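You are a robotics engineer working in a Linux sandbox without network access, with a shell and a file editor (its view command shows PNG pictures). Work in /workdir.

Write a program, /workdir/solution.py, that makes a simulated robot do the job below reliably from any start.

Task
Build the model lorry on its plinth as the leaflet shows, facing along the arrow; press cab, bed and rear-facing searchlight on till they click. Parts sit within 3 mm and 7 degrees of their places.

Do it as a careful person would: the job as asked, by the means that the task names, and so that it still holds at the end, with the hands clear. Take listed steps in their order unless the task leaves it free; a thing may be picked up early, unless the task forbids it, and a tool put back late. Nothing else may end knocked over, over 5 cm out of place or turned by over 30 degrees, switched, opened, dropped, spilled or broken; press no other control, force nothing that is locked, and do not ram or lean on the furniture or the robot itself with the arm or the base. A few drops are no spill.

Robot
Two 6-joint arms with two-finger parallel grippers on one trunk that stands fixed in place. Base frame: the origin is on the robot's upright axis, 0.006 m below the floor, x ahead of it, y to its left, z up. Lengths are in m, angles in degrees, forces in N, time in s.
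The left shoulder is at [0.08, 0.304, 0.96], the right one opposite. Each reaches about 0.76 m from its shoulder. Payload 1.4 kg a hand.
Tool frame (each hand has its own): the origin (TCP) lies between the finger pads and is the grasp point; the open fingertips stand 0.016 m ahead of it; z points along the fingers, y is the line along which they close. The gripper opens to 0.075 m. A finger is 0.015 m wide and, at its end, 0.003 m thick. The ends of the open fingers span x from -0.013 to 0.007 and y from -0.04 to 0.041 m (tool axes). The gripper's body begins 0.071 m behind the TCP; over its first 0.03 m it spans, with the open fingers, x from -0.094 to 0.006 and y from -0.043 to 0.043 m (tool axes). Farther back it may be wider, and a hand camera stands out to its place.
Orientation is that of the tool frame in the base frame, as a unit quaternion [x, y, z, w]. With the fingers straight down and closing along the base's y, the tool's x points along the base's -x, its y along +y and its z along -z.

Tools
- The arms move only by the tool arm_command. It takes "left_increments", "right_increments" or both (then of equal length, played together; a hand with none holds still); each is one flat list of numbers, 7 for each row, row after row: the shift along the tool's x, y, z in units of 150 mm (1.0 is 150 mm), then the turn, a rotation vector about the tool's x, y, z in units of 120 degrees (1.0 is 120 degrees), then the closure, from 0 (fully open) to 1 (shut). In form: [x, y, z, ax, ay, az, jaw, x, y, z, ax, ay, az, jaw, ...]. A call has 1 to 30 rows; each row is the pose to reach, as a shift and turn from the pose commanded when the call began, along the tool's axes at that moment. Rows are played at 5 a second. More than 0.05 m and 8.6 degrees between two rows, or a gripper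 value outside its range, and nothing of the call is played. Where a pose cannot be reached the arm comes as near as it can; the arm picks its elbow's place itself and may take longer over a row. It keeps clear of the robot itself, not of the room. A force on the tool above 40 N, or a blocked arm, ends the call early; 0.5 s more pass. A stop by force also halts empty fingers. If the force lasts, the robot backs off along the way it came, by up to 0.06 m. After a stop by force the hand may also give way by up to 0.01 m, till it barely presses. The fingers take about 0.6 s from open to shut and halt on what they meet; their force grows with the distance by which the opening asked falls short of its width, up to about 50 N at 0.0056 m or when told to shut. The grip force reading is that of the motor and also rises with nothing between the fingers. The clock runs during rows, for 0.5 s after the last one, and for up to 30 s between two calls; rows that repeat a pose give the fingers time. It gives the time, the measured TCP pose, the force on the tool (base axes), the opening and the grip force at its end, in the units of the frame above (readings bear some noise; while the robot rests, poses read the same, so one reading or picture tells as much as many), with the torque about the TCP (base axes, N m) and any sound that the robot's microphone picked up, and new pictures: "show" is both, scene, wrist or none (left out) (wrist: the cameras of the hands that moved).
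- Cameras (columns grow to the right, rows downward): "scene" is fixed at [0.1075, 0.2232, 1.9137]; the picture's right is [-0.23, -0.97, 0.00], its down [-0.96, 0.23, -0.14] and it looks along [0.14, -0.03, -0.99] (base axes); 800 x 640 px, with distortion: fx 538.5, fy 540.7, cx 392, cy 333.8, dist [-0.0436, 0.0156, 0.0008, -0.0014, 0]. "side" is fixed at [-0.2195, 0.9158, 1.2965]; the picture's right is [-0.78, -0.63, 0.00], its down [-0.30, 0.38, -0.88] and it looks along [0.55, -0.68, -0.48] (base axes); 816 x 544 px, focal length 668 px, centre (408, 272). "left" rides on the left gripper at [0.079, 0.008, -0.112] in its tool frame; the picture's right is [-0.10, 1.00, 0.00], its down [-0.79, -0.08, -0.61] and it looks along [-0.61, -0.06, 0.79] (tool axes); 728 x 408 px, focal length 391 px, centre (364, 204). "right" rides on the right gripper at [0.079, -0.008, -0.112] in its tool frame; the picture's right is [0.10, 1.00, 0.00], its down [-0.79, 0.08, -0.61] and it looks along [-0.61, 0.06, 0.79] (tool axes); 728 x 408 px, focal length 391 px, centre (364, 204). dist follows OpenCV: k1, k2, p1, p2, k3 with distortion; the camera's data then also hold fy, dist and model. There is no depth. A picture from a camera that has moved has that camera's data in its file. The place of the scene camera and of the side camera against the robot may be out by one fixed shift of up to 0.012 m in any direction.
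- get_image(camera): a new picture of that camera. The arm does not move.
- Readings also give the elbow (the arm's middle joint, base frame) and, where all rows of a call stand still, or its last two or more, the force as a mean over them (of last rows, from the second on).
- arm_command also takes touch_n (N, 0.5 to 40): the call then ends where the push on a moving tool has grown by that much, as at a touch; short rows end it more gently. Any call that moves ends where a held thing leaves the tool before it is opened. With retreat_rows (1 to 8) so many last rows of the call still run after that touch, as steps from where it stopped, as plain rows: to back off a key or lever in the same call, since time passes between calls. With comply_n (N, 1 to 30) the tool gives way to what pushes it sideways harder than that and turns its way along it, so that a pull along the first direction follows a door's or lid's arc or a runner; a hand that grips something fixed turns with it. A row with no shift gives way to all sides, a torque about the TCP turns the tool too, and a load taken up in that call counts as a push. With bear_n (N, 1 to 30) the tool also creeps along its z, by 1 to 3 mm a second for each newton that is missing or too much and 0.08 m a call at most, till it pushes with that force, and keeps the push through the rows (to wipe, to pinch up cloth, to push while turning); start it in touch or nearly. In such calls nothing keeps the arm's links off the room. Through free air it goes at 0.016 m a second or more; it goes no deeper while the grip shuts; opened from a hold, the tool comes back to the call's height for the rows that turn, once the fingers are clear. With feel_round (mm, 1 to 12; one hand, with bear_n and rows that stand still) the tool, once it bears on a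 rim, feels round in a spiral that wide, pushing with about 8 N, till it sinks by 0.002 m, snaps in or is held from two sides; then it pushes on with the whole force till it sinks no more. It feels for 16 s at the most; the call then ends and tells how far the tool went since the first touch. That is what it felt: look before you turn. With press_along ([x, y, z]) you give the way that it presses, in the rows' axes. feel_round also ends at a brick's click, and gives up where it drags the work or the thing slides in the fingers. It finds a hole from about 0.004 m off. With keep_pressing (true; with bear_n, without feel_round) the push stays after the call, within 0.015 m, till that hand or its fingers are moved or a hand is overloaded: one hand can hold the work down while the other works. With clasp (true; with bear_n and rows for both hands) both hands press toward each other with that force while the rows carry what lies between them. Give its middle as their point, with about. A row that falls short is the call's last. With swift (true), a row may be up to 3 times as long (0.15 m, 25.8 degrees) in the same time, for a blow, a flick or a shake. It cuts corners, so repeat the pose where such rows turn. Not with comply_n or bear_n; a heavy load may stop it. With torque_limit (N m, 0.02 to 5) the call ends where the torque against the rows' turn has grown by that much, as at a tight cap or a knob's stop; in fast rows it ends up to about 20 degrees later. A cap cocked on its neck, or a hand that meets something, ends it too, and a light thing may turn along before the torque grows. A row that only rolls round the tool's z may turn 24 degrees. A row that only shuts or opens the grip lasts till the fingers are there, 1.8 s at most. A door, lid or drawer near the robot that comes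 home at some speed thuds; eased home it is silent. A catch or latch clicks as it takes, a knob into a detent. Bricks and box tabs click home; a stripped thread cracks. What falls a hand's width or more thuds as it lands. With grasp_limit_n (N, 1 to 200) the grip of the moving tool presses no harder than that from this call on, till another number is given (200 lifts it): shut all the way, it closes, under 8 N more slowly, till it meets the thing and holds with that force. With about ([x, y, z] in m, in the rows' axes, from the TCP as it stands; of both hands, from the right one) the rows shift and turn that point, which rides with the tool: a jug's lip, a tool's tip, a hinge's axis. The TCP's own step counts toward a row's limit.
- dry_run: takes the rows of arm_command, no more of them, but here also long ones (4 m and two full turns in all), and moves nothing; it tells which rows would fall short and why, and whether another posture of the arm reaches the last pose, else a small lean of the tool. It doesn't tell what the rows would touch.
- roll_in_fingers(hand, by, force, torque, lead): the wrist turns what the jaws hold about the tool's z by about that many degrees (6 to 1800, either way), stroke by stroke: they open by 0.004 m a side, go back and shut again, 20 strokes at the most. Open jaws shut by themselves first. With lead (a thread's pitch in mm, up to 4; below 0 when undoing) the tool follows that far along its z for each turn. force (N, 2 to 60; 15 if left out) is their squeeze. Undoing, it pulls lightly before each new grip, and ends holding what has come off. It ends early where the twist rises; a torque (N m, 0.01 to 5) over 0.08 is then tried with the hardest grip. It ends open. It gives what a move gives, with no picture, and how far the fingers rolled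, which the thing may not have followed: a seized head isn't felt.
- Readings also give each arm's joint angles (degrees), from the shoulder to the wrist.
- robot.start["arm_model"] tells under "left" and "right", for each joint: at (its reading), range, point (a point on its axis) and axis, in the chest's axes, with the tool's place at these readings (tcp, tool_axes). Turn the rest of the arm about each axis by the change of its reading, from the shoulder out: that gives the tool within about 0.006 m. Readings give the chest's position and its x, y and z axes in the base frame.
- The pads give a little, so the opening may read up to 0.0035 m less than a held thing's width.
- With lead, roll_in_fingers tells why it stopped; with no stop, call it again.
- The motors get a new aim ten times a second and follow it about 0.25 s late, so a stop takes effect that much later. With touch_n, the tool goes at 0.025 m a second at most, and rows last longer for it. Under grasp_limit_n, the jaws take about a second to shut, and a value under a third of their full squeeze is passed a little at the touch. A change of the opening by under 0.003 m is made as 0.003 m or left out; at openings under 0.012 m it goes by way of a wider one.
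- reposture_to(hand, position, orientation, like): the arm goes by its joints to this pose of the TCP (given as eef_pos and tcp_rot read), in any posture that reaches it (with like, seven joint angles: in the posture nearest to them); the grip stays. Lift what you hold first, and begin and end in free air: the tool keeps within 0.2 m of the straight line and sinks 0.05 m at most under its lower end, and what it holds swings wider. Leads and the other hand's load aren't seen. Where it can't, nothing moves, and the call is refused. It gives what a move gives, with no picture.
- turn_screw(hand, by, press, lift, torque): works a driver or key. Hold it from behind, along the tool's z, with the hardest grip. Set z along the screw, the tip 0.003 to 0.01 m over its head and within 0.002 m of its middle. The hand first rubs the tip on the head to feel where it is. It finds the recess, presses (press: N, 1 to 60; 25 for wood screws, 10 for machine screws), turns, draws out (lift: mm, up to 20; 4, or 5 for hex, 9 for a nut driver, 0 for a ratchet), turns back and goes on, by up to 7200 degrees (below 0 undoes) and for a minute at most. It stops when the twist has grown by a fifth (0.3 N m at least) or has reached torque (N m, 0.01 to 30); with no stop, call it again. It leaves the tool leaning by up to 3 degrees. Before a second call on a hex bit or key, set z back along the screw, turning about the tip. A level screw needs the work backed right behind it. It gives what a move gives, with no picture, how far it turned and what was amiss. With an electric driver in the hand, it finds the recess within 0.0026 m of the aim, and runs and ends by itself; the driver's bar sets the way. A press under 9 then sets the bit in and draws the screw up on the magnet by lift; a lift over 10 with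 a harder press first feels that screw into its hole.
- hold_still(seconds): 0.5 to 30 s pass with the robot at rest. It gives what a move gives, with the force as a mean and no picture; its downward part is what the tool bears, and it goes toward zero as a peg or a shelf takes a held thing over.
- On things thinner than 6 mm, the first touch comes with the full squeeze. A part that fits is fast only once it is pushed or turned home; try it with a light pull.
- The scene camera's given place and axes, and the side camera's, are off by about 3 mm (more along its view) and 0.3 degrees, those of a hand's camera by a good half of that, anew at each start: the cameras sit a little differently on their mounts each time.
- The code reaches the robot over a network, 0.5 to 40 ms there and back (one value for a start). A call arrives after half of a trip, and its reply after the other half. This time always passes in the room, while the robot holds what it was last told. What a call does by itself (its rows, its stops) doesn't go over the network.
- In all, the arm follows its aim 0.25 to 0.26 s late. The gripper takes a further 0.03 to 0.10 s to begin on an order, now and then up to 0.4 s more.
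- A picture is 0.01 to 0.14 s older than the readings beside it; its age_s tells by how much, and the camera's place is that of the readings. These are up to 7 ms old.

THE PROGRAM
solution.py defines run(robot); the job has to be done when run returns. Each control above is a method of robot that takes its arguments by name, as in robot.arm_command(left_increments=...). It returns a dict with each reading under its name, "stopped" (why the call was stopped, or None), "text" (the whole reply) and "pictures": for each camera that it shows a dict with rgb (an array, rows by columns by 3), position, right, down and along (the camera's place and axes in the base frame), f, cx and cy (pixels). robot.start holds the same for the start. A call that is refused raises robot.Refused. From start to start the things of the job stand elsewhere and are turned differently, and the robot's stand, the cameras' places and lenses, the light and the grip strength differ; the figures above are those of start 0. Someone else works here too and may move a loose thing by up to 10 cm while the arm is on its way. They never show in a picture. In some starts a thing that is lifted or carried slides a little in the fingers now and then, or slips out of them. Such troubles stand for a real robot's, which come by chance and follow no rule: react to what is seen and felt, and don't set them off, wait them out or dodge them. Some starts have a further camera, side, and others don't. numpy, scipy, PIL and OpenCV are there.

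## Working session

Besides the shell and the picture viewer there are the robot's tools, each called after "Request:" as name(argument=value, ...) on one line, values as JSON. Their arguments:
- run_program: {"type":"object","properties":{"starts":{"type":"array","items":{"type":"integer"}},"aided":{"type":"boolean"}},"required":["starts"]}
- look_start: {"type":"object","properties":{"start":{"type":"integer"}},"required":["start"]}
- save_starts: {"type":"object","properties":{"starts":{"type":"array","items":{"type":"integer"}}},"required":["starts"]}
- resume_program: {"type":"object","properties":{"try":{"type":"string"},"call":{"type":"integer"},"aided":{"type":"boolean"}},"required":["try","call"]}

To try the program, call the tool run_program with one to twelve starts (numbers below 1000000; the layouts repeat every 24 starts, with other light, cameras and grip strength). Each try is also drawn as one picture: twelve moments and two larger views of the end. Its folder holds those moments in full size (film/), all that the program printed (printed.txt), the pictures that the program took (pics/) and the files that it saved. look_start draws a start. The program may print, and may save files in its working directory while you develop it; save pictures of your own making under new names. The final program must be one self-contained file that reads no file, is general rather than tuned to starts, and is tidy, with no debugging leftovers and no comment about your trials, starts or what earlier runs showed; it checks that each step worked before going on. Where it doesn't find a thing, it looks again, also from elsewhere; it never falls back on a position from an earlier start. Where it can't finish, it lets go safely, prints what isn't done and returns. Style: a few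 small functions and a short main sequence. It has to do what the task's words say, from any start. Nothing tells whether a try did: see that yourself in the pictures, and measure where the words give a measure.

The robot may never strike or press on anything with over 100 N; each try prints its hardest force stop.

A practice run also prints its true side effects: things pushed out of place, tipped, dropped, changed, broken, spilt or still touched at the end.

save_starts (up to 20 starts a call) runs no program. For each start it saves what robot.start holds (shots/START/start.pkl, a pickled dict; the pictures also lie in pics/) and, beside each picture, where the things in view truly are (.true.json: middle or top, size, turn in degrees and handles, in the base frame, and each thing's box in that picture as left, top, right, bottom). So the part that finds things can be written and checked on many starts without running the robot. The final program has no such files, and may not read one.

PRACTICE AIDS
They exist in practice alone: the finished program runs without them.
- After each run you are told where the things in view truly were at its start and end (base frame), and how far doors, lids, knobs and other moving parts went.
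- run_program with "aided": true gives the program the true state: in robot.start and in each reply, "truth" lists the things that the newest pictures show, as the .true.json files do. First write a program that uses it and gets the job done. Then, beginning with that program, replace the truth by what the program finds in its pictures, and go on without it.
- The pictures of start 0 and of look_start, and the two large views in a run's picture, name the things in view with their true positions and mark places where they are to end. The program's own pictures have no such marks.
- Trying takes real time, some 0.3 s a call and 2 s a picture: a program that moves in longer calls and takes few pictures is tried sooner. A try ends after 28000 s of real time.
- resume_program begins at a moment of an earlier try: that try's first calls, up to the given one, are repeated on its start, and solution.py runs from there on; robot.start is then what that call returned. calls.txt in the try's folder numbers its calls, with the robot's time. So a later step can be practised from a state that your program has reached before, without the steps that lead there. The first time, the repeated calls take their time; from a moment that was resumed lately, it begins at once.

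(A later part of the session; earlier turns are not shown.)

```bash
cd /workdir && cat src/i_work.py
```

```text
# ---------------------------------------------------------------- handling the parts

PADS = np.array([-1, 0, 10])
SLIDE = spread((4, 0.1, 4), (0.5, 8, 0.4))
SEATED = spread(0.2, 0.3)
SEARCH_OFFSETS = [(0, 0), (0, 0), (0, 0.9), (0, -0.9), (0.9, 0), (-0.9, 0), (0, 0)]


class Seat:
    """Where a part belongs on its carrier, and how it gets there.

    It enters `depth` above its place, by an opening of half length `span` that lies `foot` above its own
    origin, and has to be aimed within about `within` along and across the carrier. Next to a close neighbour
    it comes down ahead (`aside` 1) or behind (-1). One that `snaps` is pressed on till it clicks.
    A board may enter at a slant, and slides upright once it is let go.
    """

    def __init__(self, name, carrier, local, depth, span, foot=0.0, within=(0.55, 0.55), aside=0, snaps=False, part=None):
        self.name, self.carrier, self.local, self.depth, self.span = name, carrier, local, depth, span
        self.foot, self.within, self.aside, self.snaps = foot, within, aside, snaps
        self.part, self.clicked, self.earlier = part, False, []
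        self.slants = [rocked(angle, -12) for angle in range(-15, 16, 3)] if "board" in name else [SAME]

    @property
    def T(self):
        return self.carrier.T @ self.local

    @property
    def miss(self):
        """The step from the seat to its part, in the carrier's axes."""
        return between(self.local, inv(self.carrier.T) @ self.part.like(self.T))

    def holds(self, mm, degrees, sideways=0):
        """Whether the part is this near, with more leeway sideways; till it has clicked, it rests a little higher."""
        miss = self.miss
        high = miss[2] - np.clip(miss[2], 0, 3) * (self.snaps and not self.clicked)
        return norm(miss[:2]) < mm + sideways and abs(high) < mm and np.degrees(norm(miss[3:])) < degrees

    @property
    def filled(self):
        return self.part.parent is self.carrier and self.holds(20, 15)

    @property
    def done(self):
        return self.filled and (self.clicked or not self.snaps)

    def outlook(self, bench):
        """What each hold will cost at the pick and at the seat, once the parts before this one are on."""
        with supposing({seat.part: (seat.carrier, seat.local) for seat in self.earlier}):
            return pick_costs(bench, self.part)[0], seat_costs(bench, self)[0]

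    def effort(self, first, last):
        """The cost of the easiest way here; a board does not stand by itself for a change of grip."""
        return np.minimum((first + last).min(-1), first.min(-1) + last.min() + (np.inf if "board" in self.name else 10))


def leaflet_steps(bench):
    base, frame, bed_ = bench["plinth"], bench["chassis"], bench["bed"]
    seats = [*[Seat("axle", base, shift(x, 0.4, 21), 1.5, 30, -21, (0.6, 0.6)) for x in (AXLES[0], AXLES[2], AXLES[1])],
             Seat("chassis", base, shift(0, 0, 40.4), 12, 80, -25, (0.7, 0.7)),
             Seat("bonnet", frame, shift(75.9), 8.1, 20),
             Seat("radiator", frame, shift(107.4), 8.1, 20, aside=1),
             Seat("cab", frame, shift(28.3), 8.1, 20, aside=-1, snaps=True),
             Seat("bed", frame, shift(-59.3), 8.1, 30, aside=-1, snaps=True),
             Seat("spare wheel", bed_, shift(-18.55, 0, 23.1), 18.4, 3, -7),
             *[Seat("side board", bed_, shift(2.85, y, 30.1), 16, 50, -14, (0.9, 0.6), aside=-1) for y in both(40.25)],
             Seat("tail board", bed_, shift(-54, 0, 30.1) @ turn(Z, 90), 16, 33, -14, (0.6, 0.9)),
             Seat("searchlight", bed_, shift(23.65, 0, 32), 8.3, 12, snaps=True)]
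    for k, seat in enumerate(seats):
        seat.earlier = seats[:k]
        left = [thing for thing in bench.all(seat.name) if all(thing is not other.part for other in seats)]
        seat.part = min(left, key=lambda thing: norm(thing.centre - apply(base.T, seat.local[:3, 3])))
    return seats


def table_seat(bench, part, T):
    return Seat(part.name, bench.table, inv(bench.table.T) @ T, 0, 40, within=(4, 4), part=part)


def backward(tool):
    """Directions in which open fingers can leave a part."""
    return [-(tool @ turn(Y, angle))[:3, 2] for angle in (0, 30, -30)]


def tolerance(mm, degrees, axes=SAME):
    return np.linalg.inv(np.sqrt(spread(mm, degrees))) @ np.kron(np.eye(2), axes[:3, :3].T)


def about_pads(part, cov):
    """The uncertainty of a held part that may move so much about the finger pads."""
    carry = lever(part.local[:3, 3] - PADS)
    return carry @ cov @ carry.T


def find_held(bench, picture, part):
    """Searches for a part that does not show where it was in the fingers; one that has moved far needs a new grip."""
    arm, before, search = part.parent, part.T, Search(picture, *bench.group(part))
    pads, axes = arm.T @ shift(*PADS), np.kron(np.eye(2), arm.T[:3, :3])
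    doubt = axes @ SLIDE @ axes.T + bench.belief.relative(part, picture.frame)[1]
    guesses = [search.climb(pads @ turn(Y, swing) @ inv(pads) @ before, 3 * doubt, 200)[0] for swing in range(-75, 76, 15)]
    T, score = max((search.polish(guess, doubt / 2) for guess in guesses), key=lambda guess: guess[1])
    trace("HELD", part.name, score, search.polish(before, doubt / 20)[1], between(inv(arm.T) @ before, inv(arm.T) @ T) * DEG)
    if score > max(search.polish(before, doubt / 20)[1] + 0.2, 0.25):
        part.attach(arm, T, SLIDE / 4)
        bench.see(picture, part)
        if max(apart(before, part.like(before))) > 12:
            raise Trouble(f"the {part.name} has slid in the fingers")


def see_held(bench, picture, part):
    """Measures how a part sits in the fingers, with the camera of either hand."""
    arm, slide = part.parent, about_pads(part, SLIDE)
    if arm.gap < 1:
        raise Trouble(f"the {part.name} slipped out")
    own = picture.frame is arm.camera
    part.loosen(own * about_pads(part, spread((0.15, 0.02, 0.15), (0.05, 0.4, 0.05))))
    if bench.see(picture, part, {part: slide} if own else {part: slide / 2, arm: ARM_DOUBT}) is False:
        find_held(bench, picture, part)


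def pick(bench, part, move):
    """Takes a part from where it lies, or by way of the other hand."""
    arm = move.arm
    if move.offer:
        pick(bench, part, move.offer)
        travel(bench, move.offer.arm, joints_for(move.offer.arm.base, move.offer.end @ move.offer.grip.tool))
        grasp(bench, part, move, part.like(move.start))
        let_go(bench, move.offer.arm)
        park(bench, move.offer.arm)
    else:
        park(bench, arm.partner)
        grasp(bench, part, move, move.start)
        arm.glide(way_out(bench, arm, arm.T, [Z]), 5)
    see_held(bench, bench.snap(arm), part)


def grasp(bench, part, move, start):
    """Brings the open fingers round a part, watching it on the way, and shuts them."""
    arm, hold = move.arm, inv(part.T) @ start @ move.grip.tool
    arm.opening = roomy_opening(bench, arm, part.T @ hold, move.grip.opening)
    arm.open_to(arm.opening)
    outside = way_out(bench, arm, part.T @ hold, backward(part.T @ hold))
    travel(bench, arm, joints_for(arm.base, outside))
    for goal, mm in ((inv(part.T) @ outside, (3, 2, 5)), (hold, (2, 1.5, 2)), (hold, (1.8, 1.2, 1.8))):
        picture, before = bench.snap(arm), part.T
        if part.parent is bench.block:
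            bench.see(picture, bench.block)
            part.loosen(SLOT_PLAY / 4)
        if bench.see(picture, part, least=0.3) is False or apart(before, part.T)[0] > 10:
            raise Trouble(f"the {part.name} is not where it was")
        if apart(arm.T, part.T @ goal)[0] > 8:
            arm.glide(shift(0, 0, 1.5) @ part.T @ goal, 6)
        arm.settle(part.T @ goal, tolerance(mm, (2, 2.5, 2), arm.T), 10)
    if apart(arm.T, part.T @ hold)[0] > 7:
        raise Trouble(f"the fingers do not get round the {part.name}")
    arm.opening = move.grip.opening
    arm.open_to(move.grip.width + 3)
    arm.open_to(0)
    trace("gripped", arm.gap, move.grip.width, between(hold, inv(part.T) @ arm.T) * DEG)
    if not -4 < arm.gap - move.grip.width < 3:
        raise Trouble(f"the grip on the {part.name} failed")
    planned = move.grip.tool @ shift(*PADS)
    slid = between(SAME, inv(planned) @ inv(part.like(arm.T @ inv(move.grip.tool))) @ arm.T @ shift(*PADS)) * (1, 0, 1, 0, 1, 0)
    part.attach(arm, arm.T @ shift(*PADS) @ inv(planned @ nudged(SAME, slid)), 0)
    part.loosen(about_pads(part, spread((0.6, 0.15, 0.6), (0.3, 1.2, 0.25))))
    part.astray = False


def see_carrier(bench, arm, seat, picture):
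    """Measures what a part is to sit on; the lorry has a little play on its plinth."""
    if seat.carrier is bench.table:
        return None
    doubts = {arm: 2 * ARM_DOUBT}
    if seat.carrier in (bench["chassis"], bench["bed"]):
        play = spread((0.3, 0.25, 0.02), (0.02, 0.02, 0.12))
        bench["chassis"].loosen(play)
        doubts[bench["chassis"]] = 50 * play
    return bench.see(picture, seat.carrier, doubts)


def measure(bench, eyes, seat):
    """Sees the held part and its carrier together, with the camera of its own hand and of the one that watches."""
    part, holder = seat.part, seat.part.parent
    for arm in eyes:
        picture = bench.snap(arm)
        if arm is holder:
            see_held(bench, picture, part)
        see_carrier(bench, arm, seat, picture)
        if arm is not holder:
            see_held(bench, picture, part)


def hover(arm, seat, tool, height=3.5, laxity=1):
    """Settles above the seat's entry, on the arc by which the shoulder will lower the part."""
    entry = shift(0, 0, seat.depth) @ tool
    foot = seat.T[:3, 3] + (seat.depth + seat.foot) * Z
    arc = arm.jacobian(arm.joints, foot)[:3, 1]
    shear = np.eye(6)
    shear[:2, 2] = -arc[:2] / arc[2]
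    tilt, within = min(2.2, 90 / seat.part.shape.hull.radius), np.multiply(seat.within, laxity)
    weights = tolerance((*within, 2.2), (tilt, tilt, np.degrees(within.min() / seat.span)), seat.carrier.T)
    return arm.settle(shift(*height * arc / arc[2]) @ entry, weights @ shear @ lever(foot - entry[:3, 3]))


def push(force, sway=0.0):
    """Forces that grow to a downward push and then sway round."""
    rising = [(0, 0, -force * k / 4) for k in (0, 0.5, 1, 2, 3, 4)]
    circling = [(sway * np.cos(a), sway * np.sin(a), -force) for a in np.arange(8 if sway else 0) * np.pi / 4]
    return np.array(rising + circling + rising[-1:])


def lower(arm, seat, tool):
    """Lowers the hovering part, shakes it where it catches, and pushes it lightly once it has entered."""
    trace("hover", seat.miss * DEG)
    arm.sink(seat.miss[2] - seat.depth + 3.5)
    for _ in range(3):
        if seat.miss[2] > seat.depth + 1:
            arm.sink(4)
    trace("sunk", seat.miss * DEG)
    if seat.miss[2] > max(seat.depth - 2.5, 1):
        arm.sink(5, 24 if seat.depth > 2 else 0)
        trace("shaken", seat.miss * DEG)
    for force in (5, 7):
        if 1.5 < seat.miss[2] < seat.depth - 0.5:
            arm.bear(tool, push(force, 1.5))
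            trace("bore", seat.miss * DEG)


def insert(bench, arm, seat, end):
    """Carries the part over its seat and lowers it in, anew where it lands on the rim; returns the arms that look on."""
    part, eyes = seat.part, [arm]
    slant, twin = min(itertools.product(seat.slants, part.kind.twins), key=lambda way: apart(seat.T @ way[0] @ way[1], end)[1])

    def tool(x=0.0, y=0.0, z=0.0):
        return shift(*seat.carrier.T[:3, :3] @ (x, y, z)) @ seat.T @ slant @ twin @ inv(part.local)

    travel(bench, arm, joints_for(arm.base, way_out(bench, arm, tool(8 * seat.aside, 0, seat.depth), [Z])))
    if seat.depth:
        eyes = post_watcher(bench, arm, tool(z=seat.depth + 4), [part, seat.carrier], apply(seat.T, (seat.depth + seat.foot) * Z))
    measure(bench, eyes, seat)
    if clearance(bench, arm, joints_for(arm.base, tool()[None]), arm.gap, [part, *bench.on(part), *bench.arms])[0] < -5:
        raise Trouble(f"the grip on the {part.name} leaves the hand no room")
    if seat.aside:
        arm.glide(tool(8 * seat.aside, 0, seat.depth + 8), 5)
        measure(bench, eyes, seat)
        hover(arm, seat, tool(3 * seat.aside), 5, 2)
    for attempt, (x, y) in enumerate(SEARCH_OFFSETS):
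        if attempt or not seat.aside:
            arm.glide(tool(seat.aside, 0, seat.depth + 7), 5)
        for _ in range(4):
            measure(bench, eyes, seat)
            if not hover(arm, seat, tool(x + 0.3 * seat.aside, y)):
                break
        lower(arm, seat, tool())
        measure(bench, eyes, seat)
        trace("LOWERED", part.name, attempt, seat.miss * DEG)
        if seat.snaps and not arm.clicked and (seat.holds(2.5, 6) or norm(seat.miss[:2]) < 1.3) and not press(arm):
            arm.relax()
            measure(bench, eyes, seat)
            trace("UNCLICKED", seat.miss * DEG)
        entered = apart(slant, SAME)[1] > 1 and seat.miss[2] < seat.depth - 4 and norm(seat.miss[:2]) < 5
        if (seat.snaps and arm.clicked) or entered or seat.holds(2.5, 6) or (not seat.depth and (attempt or seat.miss[2] < 3)):
            return eyes
    raise Trouble(f"the {part.name} does not go in")


def press(arm):
    """Pushes down harder and harder, as far as the wrist can, till a click is heard."""
    start = arm.T
    for low, high in itertools.pairwise(np.linspace(4, arm.strength(start), 8)):
        arm.bear(shift(0, 0, -0.5) @ arm.T, np.linspace(low, high, 4)[:, None] * -Z)
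        trace("pressed", high, between(start, arm.T) * DEG, _D.last[arm.side + "_wrist_force"])
        if arm.clicked or apart(start, arm.T)[0] > 9:
            break
    return arm.clicked


@contextlib.contextmanager
def listening(arm, seat):
    """A part that is heard to click meanwhile is one with its carrier, even if the jolt stops the arm."""
    arm.clicked = False
    try:
        yield
    finally:
        if seat.snaps and arm.clicked:
            seat.clicked = True
            seat.part.attach(seat.carrier, seat.T, SEATED)


def press_again(bench, seat):
    """Takes a stronger grip on a part that sits in its seat but has not clicked, and presses it on."""
    move = plan_press(bench, seat.part)
    arm = move.arm
    park(bench, arm.partner)
    with listening(arm, seat):
        grasp(bench, seat.part, move, move.start)
        arm.bear(seat.T @ inv(seat.part.local), push(7, 1.5))
        if not (arm.clicked or press(arm)):
            raise Trouble(f"the {seat.name} does not click and has to come off again")
        let_go(bench, arm)
        check(bench, [arm], seat)


def let_go(bench, arm):
    """Opens the fingers as far as they were before the grip and takes the hand clear."""
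    arm.relax()
    for part in bench.on(arm):
        part.attach(bench.table, part.T, spread(1, 2))
    arm.open_to(min(arm.gap + 4, arm.opening))
    arm.open_to(arm.opening and roomy_opening(bench, arm, arm.T, arm.opening))
    arm.glide(way_out(bench, arm, arm.T, backward(arm.T) + [Z]), 5)


def check(bench, eyes, seat):
    """Looks whether the part sits in its seat, and if so makes it one with its carrier."""
    part, seen = seat.part, []
    for arm in eyes:
        picture = bench.snap(arm)
        seen.append([see_carrier(bench, arm, seat, picture), bench.see(picture, part, {part: PLACE_DOUBT + spread((0, 0, 5), 3)})])
    trace("PLACED", part.name, seen, "lorry", (bench["chassis"].parent is bench["plinth"]) and between(SAME, bench["chassis"].local)[[0, 1, 5]] * (1, 1, 57.3), seat.miss * DEG)
    if any(map(all, seen)) and seat.holds(2.7, 6.5, 1.5 * (seat.depth > 2)):
        snug = seat.carrier is bench["chassis"] and not seat.snaps
        part.attach(seat.carrier, seat.T if snug else part.T, SEATED)


def set_aside(bench, arm, part):
    """Puts a held part down: a board in its slot if the grip allows, anything else on bare table or else just above it."""
    hold = arm, Grip(inv(part.local), arm.gap, 0)
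    arm.glide(way_out(bench, arm, arm.T, [Z]), 5)
    park(bench, arm.partner)
    slot = [Seat(part.name, bench.block, bench.slots[part], 9.3, 30, -14, (3, 0.7), part=part)] if part in bench.slots else []
    free = [T for T, cost in zip(*free_places(bench, part)) if cost < 4]
    for seats in filter(None, [slot, *([table_seat(bench, part, shift(0, 0, rise) @ T) for T in free] for rise in (0, 6, 15, 40))]):
        places = np.array([seat.T for seat in seats])[:, None] @ part.kind.twins
        (cost,), (end,) = grip_costs(bench, part, places.reshape(-1, 4, 4), [hold])
        if np.isfinite(cost):
            insert(bench, arm, min(seats, key=lambda seat: min(sum(apart(seat.T @ twin, end)) for twin in part.kind.twins)), end)
            part.astray = True
            return let_go(bench, arm)
    raise Trouble(f"no place to put the {part.name} down")


def free_hands(bench):
    """After a mishap, empties the hands and takes them clear of things."""
    for arm in sorted(bench.arms, key=lambda arm: len(bench.on(arm))):
        for part in bench.on(arm):
            arm.relax()
            if arm.gap < 1:
                part.lose()
            else:
                set_aside(bench, arm, part)
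        if clearance(bench, arm, arm.joints[None], arm.gap)[0] < 10:
            let_go(bench, arm)


def carry_over(bench, thing, move):
    """Moves a thing from one place on the table to another."""
    thing.home = thing.home or table_seat(bench, thing, thing.T)
    pick(bench, thing, move)
    if bench.on(thing):
        carry_low(bench, move.arm, way_out(bench, move.arm, move.end @ inv(thing.local), [Z]))
    insert(bench, move.arm, table_seat(bench, thing, move.end), move.end)
    let_go(bench, move.arm)


def bring(bench, seat):
    """Moves the part into its seat, or to where it can be gripped better."""
    move = plan(bench, seat)
    if not move.final or seat.carrier is bench.table:
        return carry_over(bench, seat.part, move)
    pick(bench, seat.part, move)
    with listening(move.arm, seat):
        eyes = insert(bench, move.arm, seat, move.end)
        let_go(bench, move.arm)
        check(bench, eyes, seat)
    park(bench, move.arm.partner)


def review(bench, seats):
    """Looks whether the parts that sit loose and uncovered are still in their seats; any other has to be seen to again."""
    covered = bench.all("axle") if bench["chassis"].parent is bench["plinth"] else []
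    loose = [seat for seat in seats if seat.filled and not (seat.clicked or seat.part in covered or bench.on(seat.part))]
    bench.in_doubt, parts = False, [seat.part for seat in loose]
    if loose:
        arm, picture = look_at(bench, np.concatenate([part.corners for part in parts]), 260, without=parts)
        for seat in loose:
            see_carrier(bench, arm, seat, picture)
            if bench.see(picture, seat.part, least=0.3) is False or not seat.holds(3.5, 8, 1.5):
                trace("REVIEWED", seat.name, seat.miss * DEG)
                seat.part.attach(bench.table, seat.part.T, spread(1, 2))


def advance(bench, goal):
    """Does whatever comes next on the way to a seat, going by where the parts are seen; returns whether that seat is done."""
    seats = [*goal.earlier, goal]
    if bench.in_doubt:
        with contextlib.suppress(Trouble):
            review(bench, goal.earlier)
    seat = next((seat for seat in seats if not seat.done), goal)
    if not seat.filled:
        survey(bench)
        arm = inspect(bench, seat.part)
        if seat.depth and seat.holds(12, 20):
            check(bench, [arm], seat)
    if not seat.filled:
        bring(bench, seat)
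    if seat.filled and not seat.done:
        press_again(bench, seat)
    return all(seat.done for seat in seats)


def awkward(bench, thing, seats):
    """Whether the block stands where its boards are hard to fit from, or a part where the lorry will hem it in."""
    if thing is bench.block:
        return any(seat.effort(*seat.outlook(bench)) > 21 for seat in seats)
    return seats[0].outlook(bench)[0].min() > pick_costs(bench, thing)[0].min() + 6


def make_handy(bench, thing, seats):
    """Moves a thing to a better place on the table, if it needs one to go on to these seats."""
    survey(bench)
    inspect(bench, thing)
    if awkward(bench, thing, seats):
        carry_over(bench, thing, plan_shift(bench, thing, seats))
    return True


def persist(bench, step, *details, tries=10):
    """Repeats a step, through mishaps, till it reports success; returns whether it did."""
    for arm in bench.arms:
        arm.caution, arm.mishaps = 1, []
    for _ in range(tries):
        try:
            free_hands(bench)
            if step(bench, *details):
                return True
        except (Trouble, bench.robot.Refused, ValueError, IndexError, cv2.error) as trouble:
            trace("TROUBLE", trouble)
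            print(f"Setback: {trouble}")
            bench.in_doubt = True
            for arm in bench.arms:
                arm.mishaps.append(arm.T)
    return False


def clear_plinth(bench, seats):
    """Sees to the parts that lie close to the plinth while they are still easy to reach."""
    base = bench["plinth"]
    for seat in seats[4:]:
        if seat.part.parent is bench.table and base.shape.hull.box_distance(apply(inv(base.T), seat.part.corners)).min() < 60:
            persist(bench, make_handy, seat.part, [seat], tries=3)


def build(bench, seats):
    """Mounts the parts in their order, as far as that works.

    Of the two side boards, a standing one goes before a fallen one. Their block ends where it stood.
    """
    boards = [seat for seat in seats if "board" in seat.name]
    for seat in seats:
        if seat is boards[0]:
            persist(bench, make_handy, bench.block, boards, tries=7)
            if abs(seat.part.T[2, 2]) < 0.9:
                seat.part, boards[1].part = boards[1].part, seat.part
        if not persist(bench, advance, seat):
            break
    else:
        bench.in_doubt = True
        persist(bench, advance, seats[-1])
    if bench.block.home and not persist(bench, advance, bench.block.home):
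        print("Not done: putting the slotted block back")


def clear_hands(bench):
    """Leaves both hands empty and away from the table."""
    if not persist(bench, lambda _: True, tries=3):
        for arm in bench.arms:
            for part in bench.on(arm):
                with contextlib.suppress(Trouble, bench.robot.Refused):
                    arm.glide(shift(0, 0, -drop_height(bench, part)) @ arm.T, 5)
                with contextlib.suppress(Trouble, bench.robot.Refused):
                    let_go(bench, arm)
    for arm in bench.arms:
        persist(bench, park, arm, tries=2)


def drop_height(bench, part):
    """How far a held part is above whatever lies under it."""
    drops = np.arange(0, 400, 2)
    poses = np.array([shift(0, 0, -drop) @ part.T for drop in drops])
    gaps = least_gaps([(skin_of(part.kind), poses, 0)], bench.bodies([part, *bench.on(part), *bench.arms]), bench.table.T[2, 3], 5)
    return drops[(gaps < 0.5).argmax()]
```

```bash
cd /workdir && cat src/e_arm.py
```

```text
# ---------------------------------------------------------------- the arms

LIMITS = np.radians([[-148, -88, 14, -88, -88, -118], [148, 118, 175, 88, 88, 118]])
AXES = (2, 1, 1, 1, 0, 2)
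READ_AT_ZERO = (0, 0, 0, 0, 90, 0)
LINKS = np.array([(0, 0, 0), (20, 0, 0), (0, 0, 264), (-60, 0, 245), (0, 0, 74), (0, 0, 0)], float)
TCP = np.array([44, 0, 166.4])
LINK_WEIGHTS = (14, 10, 4.5, 4, 7.5)
STIFFNESS = np.array([80, 80, 80, 10, 10, 10]) * 1000.0
BACKLASH = np.radians([0.14, 0.02, 0.02, 0.05, 0.05, 0.04])
GIVE = np.array([0.05, 0.04, 0.04, 0.06, 0.06, 0.05])
FRICTION = np.radians([0.42, 0.4, 0.38, 0.75, 0.88, 0.8])
LOAD_FRICTION = np.radians([0, 0.107, 0.107, 0.35, 0.4, 0])
LOAD_DROOP = np.radians([0, 0.027, 0.027, 0.2, 0.5, 0])
SCATTER = np.radians([0.1, 0.4, 0.25, 0.15, 0.15, 0.15])
FINGER_SECTIONS = [(16, (-7, 5), 3), (0, (-17, 6), 7), (-28, (-38, 7), 12), (-55, (-90, 8), 22), (-69, (-98, 8), 23)]
FINGERS = [Shape([Solid([(x, s * y, z) for z, xs, thick in ends for x in xs for y in (0, thick)], BLACK)
                  for ends in zip(FINGER_SECTIONS, FINGER_SECTIONS[1:])]) for s in (1, -1)]
HAND = Shape([box((-94, 8), both(48), (-84, -63), BLACK), lathe([(30, -197), (30, -84)], BLACK, shift(-44), 8),
              box((-20, 75), both(10), (-127, -118), BLACK),
              box(both(12.5), both(19), both(11), BLACK, shift(87.5, 0, -124) @ turn(Y, -38))])
LIMBS = {1: Shape([box(both(40), both(45), (-40, 304), WHITE)]),
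         2: Shape([box((-98, -24), both(38), (-10, 280), WHITE), box((-98, 40), both(45), (-40, 70), BLACK)]),
         3: Shape([box((-85, 32), both(36), (-32, 106), BLACK)])}
STAND = Shape([box((-80, 158), both(445), (795, 862), BLACK), box((-85, 5), both(45), (862, 1500), BLACK)]
              + [box(both(42, 60), both(42, y), (862, 960), BLACK) for y in both(300)])
TRUNK = Shape(STAND.solids + [box((18, 130), both(50, y), (960, 1100), BLACK) for y in both(300)])


def hand_bodies(tool, gap):
    return [(finger, tool @ shift(0, s * gap / 2)) for finger, s in zip(FINGERS, (1, -1))] + [(HAND, tool)]


def link_poses(base, joints):
    """Poses of the six links and of the tool, for any array of joint angles."""
    T, poses = shift(*base), []
    for k, axis in enumerate(AXES):
        step = np.tile(shift(*LINKS[k]), joints.shape[:-1] + (1, 1))
        a, b = (axis + 1) % 3, (axis + 2) % 3
        step[..., a, a] = step[..., b, b] = np.cos(joints[..., k])
        step[..., b, a], step[..., a, b] = np.sin(joints[..., k]), -np.sin(joints[..., k])
        T = T @ step
        poses.append(T)
    return poses + [T @ shift(*TCP)]


def joints_for(base, tools):
    """Joint angles with the elbow up for any array of tool poses; out of reach, the elbow is past its limit."""
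    wrist = tools[..., :3, 3] - tools[..., :3, :3] @ TCP - base
    swing = np.arctan2(wrist[..., 1], wrist[..., 0])
    cos, sin = np.cos(swing)[..., None], np.sin(swing)[..., None]
    out, across = cos * tools[..., 0, :3] + sin * tools[..., 1, :3], cos * tools[..., 1, :3] - sin * tools[..., 0, :3]
    pitch = np.arctan2(-out[..., 2], -tools[..., 2, 2]) + np.pi
    r = norm(wrist[..., :2], axis=-1) - LINKS[1, 0] - LINKS[4, 2] * np.sin(pitch)
    z = wrist[..., 2] - LINKS[4, 2] * np.cos(pitch)
    upper, fore = LINKS[2, 2], norm(LINKS[3])
    bend = np.arccos(np.clip((r * r + z * z - upper ** 2 - fore ** 2) / (2 * upper * fore), -1, 1))
    shoulder = np.arctan2(r, z) - np.arctan2(fore * np.sin(bend), upper + fore * np.cos(bend))
    elbow = bend - np.arctan2(LINKS[3, 0], LINKS[3, 2])
    return np.stack([swing, shoulder, elbow, pitch - shoulder - elbow, -np.arcsin(np.clip(across[..., 2], -1, 1)),
                     np.arctan2(across[..., 0], across[..., 1])], -1)


def twists(links, pivot):
    """The step about the pivot that each joint makes as it turns, as the columns of a matrix."""
    axes = np.stack([link[..., :3, axis] for link, axis in zip(links, AXES)], -2)
    places = np.stack([link[..., :3, 3] for link in links[:6]], -2)
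    return np.concatenate([np.cross(axes, pivot[..., None, :] - places), axes], -1).swapaxes(-1, -2)


def weight_torques(links):
    torques = 0
    for k, weight in enumerate(LINK_WEIGHTS, 1):
        middle = (links[k][..., :3, 3] + links[k + 1][..., :3, 3]) / 2
        torques -= weight / 1000 * twists(links, middle)[..., 2, :] * (np.arange(6) <= k)
    return torques


def leeway(joints):
    """Degrees by which each joint stays inside its range."""
    return np.degrees(np.minimum(joints - LIMITS[0], LIMITS[1] - joints))


class Trouble(Exception):
    """A step did not work."""


class Barred(Trouble):
    """The robot would not follow a way."""


class Hidden(Trouble):
    """A place cannot be looked at."""


class Arm(Frame):
    """The frame is the tool's true pose: the read joints, their learnt errors, and a little slack."""
    SLACK = spread(0.8, 0.16)
    SUBSETS = np.array(list(itertools.product((0, 1), repeat=6)))[1:]

    def __init__(self, belief, robot, side):
        super().__init__(belief, None, SAME, self.SLACK)
        self.robot, self.side, self.outward, self.partner = robot, side, 1 if side == "left" else -1, None
        self.base = np.array([60, 300 * self.outward, 960.0])
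        self.mirror = np.array([-self.outward, 1, 1, 1, -self.outward, -self.outward])
        sizes = np.r_[np.radians([4, 0.9, 0.9, 2.8, 2.5, 2.8, 0.001, 0.03, 0.03, 0.1, 0.15, 0.2]), 15, 15, 15, np.radians([1, 1.5, 4.5])]
        self.error_slot = belief.add(np.diag(sizes ** 2))
        self.errors = np.r_[np.zeros(6), np.radians([0, 0.03, 0.03, 0.48, 0.4, 0.4]), np.zeros(6)]
        self.roughness, self.trim = np.ones(6), np.zeros(6)
        self.read = self.aim = self.taken_up = self.reading(robot.start)
        self.jaw, self.opening, self.clicked, self.caution, self.mishaps = 0.0, WIDEST, False, 1, []
        self.note(robot.start)
        self.lens = Picture(robot.start["pictures"][side])
        self.camera = Frame(belief, self, inv(link_poses(self.base, self.read)[-1]) @ self.lens.T, spread((1.6, 1.2, 2.2), 0.2))
        self.assume_calibrated()

    def assume_calibrated(self):
        """With the fingers straight down, the errors leave the fingertips within some millimetres of the reading."""
        for x, y in itertools.product((220, 400), (-220, 150)):
            tool = shift(*self.base + (x, y * self.outward, -130)) @ turn(Y, 180)
            joints, H = joints_for(self.base, tool), np.zeros((3, len(self.belief.cov)))
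            H[:, self.error_slot] = self.jacobian(joints, tool[:3, 3])[:3] @ self.misreading(joints)[1]
            self.belief.absorb(H, np.eye(3) / 6 ** 2, -H[:, self.error_slot] @ self.errors / 6 ** 2, np.zeros((3, 3)))

    def misreading(self, joints, towards=1, rounds=2):
        """True less read angles, from the read ones (towards 1) or the true ones (-1), and its slope by the errors.

        The errors are each joint's zero, its sag under weight, and a shift and turn of the whole arm. The joints
        stand in for that shift and turn, but by no more than a limit, which tells near full stretch.
        """
        sag = np.eye(6) * weight_torques(link_poses(self.base, joints))[..., None]
        own, whole = self.errors[:6] + sag @ self.errors[6:12], 0
        for _ in range(rounds):
            links = link_poses(self.base, np.maximum(joints + towards * whole / 2 + min(towards, 0) * own, LIMITS[0] + 0.03))
            slope = np.linalg.inv(twists(links, self.base))
            whole = slope @ self.errors[12:]
            size = np.maximum(norm(whole, axis=-1, keepdims=True) / 0.19, 1)
            whole = whole / size
        unit = whole * (size > 1) / 0.19
        slope = (slope - unit[..., None] * (unit[..., None, :] @ slope)) / size[..., None]
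        return own + whole, np.concatenate([np.eye(6) + 0 * sag, sag, slope], -1)

    def room(self, joints):
        """Degrees by which both the true and the read angles stay inside their ranges."""
        room = leeway(joints)
        some = room.min(-1) > 0
        room[some] = np.minimum(room[some], leeway(joints[some] - self.misreading(joints[some], -1, 1)[0]))
        return room

    def jacobian(self, joints, pivot):
        return twists(link_poses(self.base, joints), pivot)

    def drag(self, joints):
        """By how much each joint trails its aim, and the aim less the reading at which it is at ease; both grow with its load."""
        load = weight_torques(link_poses(self.base, joints))
        return self.roughness * (FRICTION + LOAD_FRICTION * np.abs(load)), self.trim - LOAD_DROOP * load

    def strength(self, tool):
        """The hardest downward push, up to what is of use, that the soft joints bear at a tool pose."""
        return min(34, 0.27 / np.abs(self.jacobian(joints_for(self.base, tool), tool[:3, 3])[2] / STIFFNESS).max())

    def reading(self, reply):
        """The joint angles, refined by the finer reading of the tool."""
        get = lambda name: np.array(reply[f"{self.side}_{name}"])
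        read = np.radians(np.delete(get("joint angles"), 2) - READ_AT_ZERO) * self.mirror
        tool = pose(Rotation.from_quat(get("tcp_rot")).as_matrix(), 1000 * get("eef_pos"))
        J = self.jacobian(read, tool[:3, 3])
        weighted = J.T @ np.linalg.inv(spread(0.13, 0.045))
        miss = between(link_poses(self.base, read)[-1], tool)
        return read + np.linalg.solve(weighted @ J + np.eye(6) / np.radians(0.035) ** 2, weighted @ miss)

    def note(self, reply):
        read = self.reading(reply)
        kept = np.exp(-(np.degrees(norm(read - self.read)) + 0.2) / 50)
        self.local = nudged(SAME, kept * between(SAME, self.local))
        self.belief.fade(self.slot, kept, (1 - kept ** 2) * self.SLACK)
        coasted = np.abs(read - self.read) > 0.08
        self.read, self.gap = read, 1000 * float(reply[f"{self.side}_finger_gap"])
        self.friction, self.bias = self.drag(read)
        self.taken_up = np.where(coasted, read, np.clip(self.taken_up, read - BACKLASH, read + BACKLASH))
        self.clicked |= any(sound in reply["text"].partition("heard")[2] for sound in ("snap", "click"))
        trace("note", self, reply)
        self.correct(np.zeros(len(self.belief.cov)))

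    def correct(self, errors):
        super().correct(errors)
        self.errors = self.errors + errors[self.error_slot]
        self.misread, self.terms = self.misreading(self.read)
        self.joints = self.taken_up - GIVE * (self.aim - self.read) + self.misread
        self.links = link_poses(self.base, self.joints)

    @property
    def carrier(self):
        return self.links[-1]

    def motion(self, pivot):
        H = super().motion(pivot)
        H[:, self.error_slot] = self.jacobian(self.joints, pivot) @ self.terms
        return H

    @contextlib.contextmanager
    def imagined_at(self, tool, gap):
        kept, self.links, self.gap = (self.links, self.gap), link_poses(self.base, joints_for(self.base, tool)), gap
        try:
            yield
        finally:
            self.links, self.gap = kept

    def bodies(self):
        return hand_bodies(self.T, self.gap) + [(shape, self.links[k]) for k, shape in LIMBS.items()]

    def play(self, aims):
        """Sends joint aims as rows of tool poses, with more rows where the steps are too long."""
        rows = [self.aim]
        for aim in np.clip(aims, LIMITS[0] + 0.005, LIMITS[1] - 0.005):
            mm, degrees = apart(*link_poses(self.base, np.array([rows[-1], aim]))[-1])
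            rows += list(np.linspace(rows[-1], aim, int(max(mm / 42, degrees / 7.5, np.abs(aim - rows[-1]).max() / 0.14)) + 2)[1:])
        while len(rows) > 1:
            tools = link_poses(self.base, np.array(rows[:31]))[-1]
            steps = [np.r_[T[:3, 3] / 150, np.degrees(rotvec(T)) / 120, self.jaw] for T in inv(tools[0]) @ tools[1:]]
            steps = list(itertools.takewhile(lambda step: norm(step[3:6]) < 1.25, steps))
            order = {f"{self.side}_increments": np.ravel(steps).tolist()}
            if "fall short" in self.robot.dry_run(**order)["text"]:
                if self.read[2] < 0.45:
                    self.aim_afresh()
                raise Barred(f"the {self.side} arm would not get there")
            reply = self.robot.arm_command(**order)
            rows = rows[len(steps):]
            fell_short = "out of reach" in reply["text"]
            self.moved(reply, self.reading(reply) if fell_short else rows[0])
            if reply["stopped"]:
                raise Trouble(f"the {self.side} arm was stopped: {reply['stopped']}")
            if fell_short:
                self.aim_afresh()
                raise Barred(f"the {self.side} arm did not get there")

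    def moved(self, reply, aim):
        """Notes where a move has left the arm and its aim; a stop aims both arms at where they are."""
        for arm in (self, self.partner) if reply["stopped"] else (self,):
            arm.aim = arm.reading(reply) if reply["stopped"] else aim
            arm.note(reply)

    def aim_afresh(self):
        """Gives the joints an aim outright; an elbow near full stretch, from where rows are not followed, bends a little."""
        aim = self.read + self.bias + max(0.55 - self.read[2], 0) * np.array([0, -0.65, 1, -0.35, 0, 0])
        tool, like = link_poses(self.base, aim)[-1], np.insert(np.degrees(aim * self.mirror) + READ_AT_ZERO, 2, 0)
        with contextlib.suppress(self.robot.Refused):
            reply = self.robot.reposture_to(hand=self.side, position=(tool[:3, 3] / 1000).tolist(), like=like.tolist(),
                                            orientation=Rotation.from_matrix(tool[:3, :3]).as_quat().tolist())
            self.moved(reply, aim)
            trace("AFRESH", np.degrees(self.read))

    def lead(self, reads, ahead):
        """Leads the joints through these readings, each one ahead by that share of its friction, and then takes the load off."""
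        friction, bias = self.drag(reads)
        ways = np.tanh(np.diff(np.r_[[self.read], reads], axis=0) / np.radians(0.04))
        aims = reads + bias + ways * ahead * friction
        self.play([*aims, aims[-1], reads[-1] + bias[-1]])

    def follow(self, path):
        self.lead(path - self.misreading(path, -1)[0], 0.93)

    def glide(self, goal, step=10):
        """Moves the tool along a straight line."""
        start, way = self.T, between(self.T, goal)
        count = int(max(norm(way[:3]), 150 * norm(way[3:])) / step) + 1
        path = joints_for(self.base, np.array([nudged(start, way * (k + 1) / count) for k in range(count)]) @ inv(self.local))
        if leeway(path).min() < -4:
            raise Trouble(f"the {self.side} arm does not reach")
        self.follow(path)

    def settle(self, goal, weights, tries=12):
        """Steps as few joints as will do till the weighted miss is below 1; returns the number of steps.

        What the steps tell of the joints' friction is kept only if nothing held the tool off its goal.
        """
        extra, known = np.zeros(6), (self.roughness, self.trim)
        for count in range(tries):
            miss = weights @ between(self.T, goal)
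            trace("settle", miss)
            if norm(miss) < 1 + 0.04 * count or extra.max() > 0.7:
                break
            slope = np.eye(6) + (self.misreading(self.read + 0.01 * np.eye(6))[0] - self.misread).T / 0.01
            A = (weights @ self.jacobian(self.joints, self.T[:3, 3]) @ slope) * self.SUBSETS[:, None]
            steps = np.linalg.solve(A.swapaxes(1, 2) @ A + 30 * np.eye(6), A.swapaxes(1, 2)) @ miss
            cramped = (leeway(self.read + 1.2 * steps) < np.minimum(leeway(self.read), (1, 1, 7, 1, 1, 1))).any(1)
            left = norm(miss - np.einsum("sij,sj->si", A, steps), axis=1) + 3 * cramped
            step = steps[(norm(A * SCATTER, axis=(1, 2)) + left + 20 * np.maximum(left - 0.75 - 0.03 * count, 0)).argmin()]
            step, before = step / max(np.abs(step).max() / 0.06, 1) * (np.abs(step) > 1e-6), self.read
            step += (step != 0) * (self.taken_up - self.read + np.sign(step) * BACKLASH)
            self.lead((before + step)[None], 1 + extra)
            trace("data", self.side, step, self.read - before, self.bias, self.friction, extra * self.friction)
            stuck, short = np.abs(self.read - before) < 0.3 * np.abs(step), before + step - self.read
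            telling = (step != 0) & ~stuck & (np.abs(short) < 1.2 * self.friction).all()
            short = np.clip(short + np.sign(step) * extra * self.friction, -0.01, 0.01) * telling
            self.trim = np.clip(self.trim + 0.2 * short, -0.4 * self.friction, 0.4 * self.friction)
            self.roughness = np.clip(self.roughness + 0.15 * short * np.sign(step) / self.friction, 0.7, 1.4)
            extra = np.where(stuck, extra + 0.2, 0)
        if norm(miss) > 3:
            self.roughness, self.trim = known
        return count

    def sink(self, mm, shakes=0):
        """Lowers the tool by the shoulder alone, so that its way is known exactly; the wrist may shake more and more."""
        high = self.read + self.bias
        high[1] = max(high[1] + self.friction[1], self.aim[1])
        low = high + np.eye(6)[1] * mm / abs(self.jacobian(self.joints, self.T[:3, 3])[2, 1])
        if shakes:
            wobble = [(0, 0, 0, np.cos(a), np.sin(a), np.sin(1.7 * a)) for a in 0.85 * np.arange(shakes)]
            self.play([*np.linspace(high, low, shakes) + np.linspace(1.4, 2.8, shakes)[:, None] * self.friction * wobble, low, low])
        else:
            self.play([*np.linspace(self.aim, low, 5)[2:], low])

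    def bear(self, goal, forces):
        """Aims at the goal and pushes on what is there with each of the forces in turn."""
        way = joints_for(self.base, goal @ inv(self.local)) - self.joints
        share = np.minimum(np.arange(1, len(forces) + 1) / min(len(forces), 4), 1)[:, None]
        push = forces @ self.jacobian(self.joints, apply(self.T, (-1, 0, 8)))[:3] / STIFFNESS
        unloaded = self.joints - self.misread
        self.play(unloaded + self.bias + share * way + np.tanh(way / np.radians(0.2)) * self.friction + (1 + GIVE) * push)

    def relax(self):
        for _ in range(1 + (np.abs(self.aim - self.read).max() > 0.08)):
            self.play(np.linspace(self.aim, self.read + self.bias - GIVE * (self.aim - self.read), 4)[1:])

    def open_to(self, gap):
        jaw = float(np.clip(1 - gap / WIDEST, 0, 1))
        if jaw != self.jaw:
            self.jaw = jaw
            self.play([self.aim] * 2)
```

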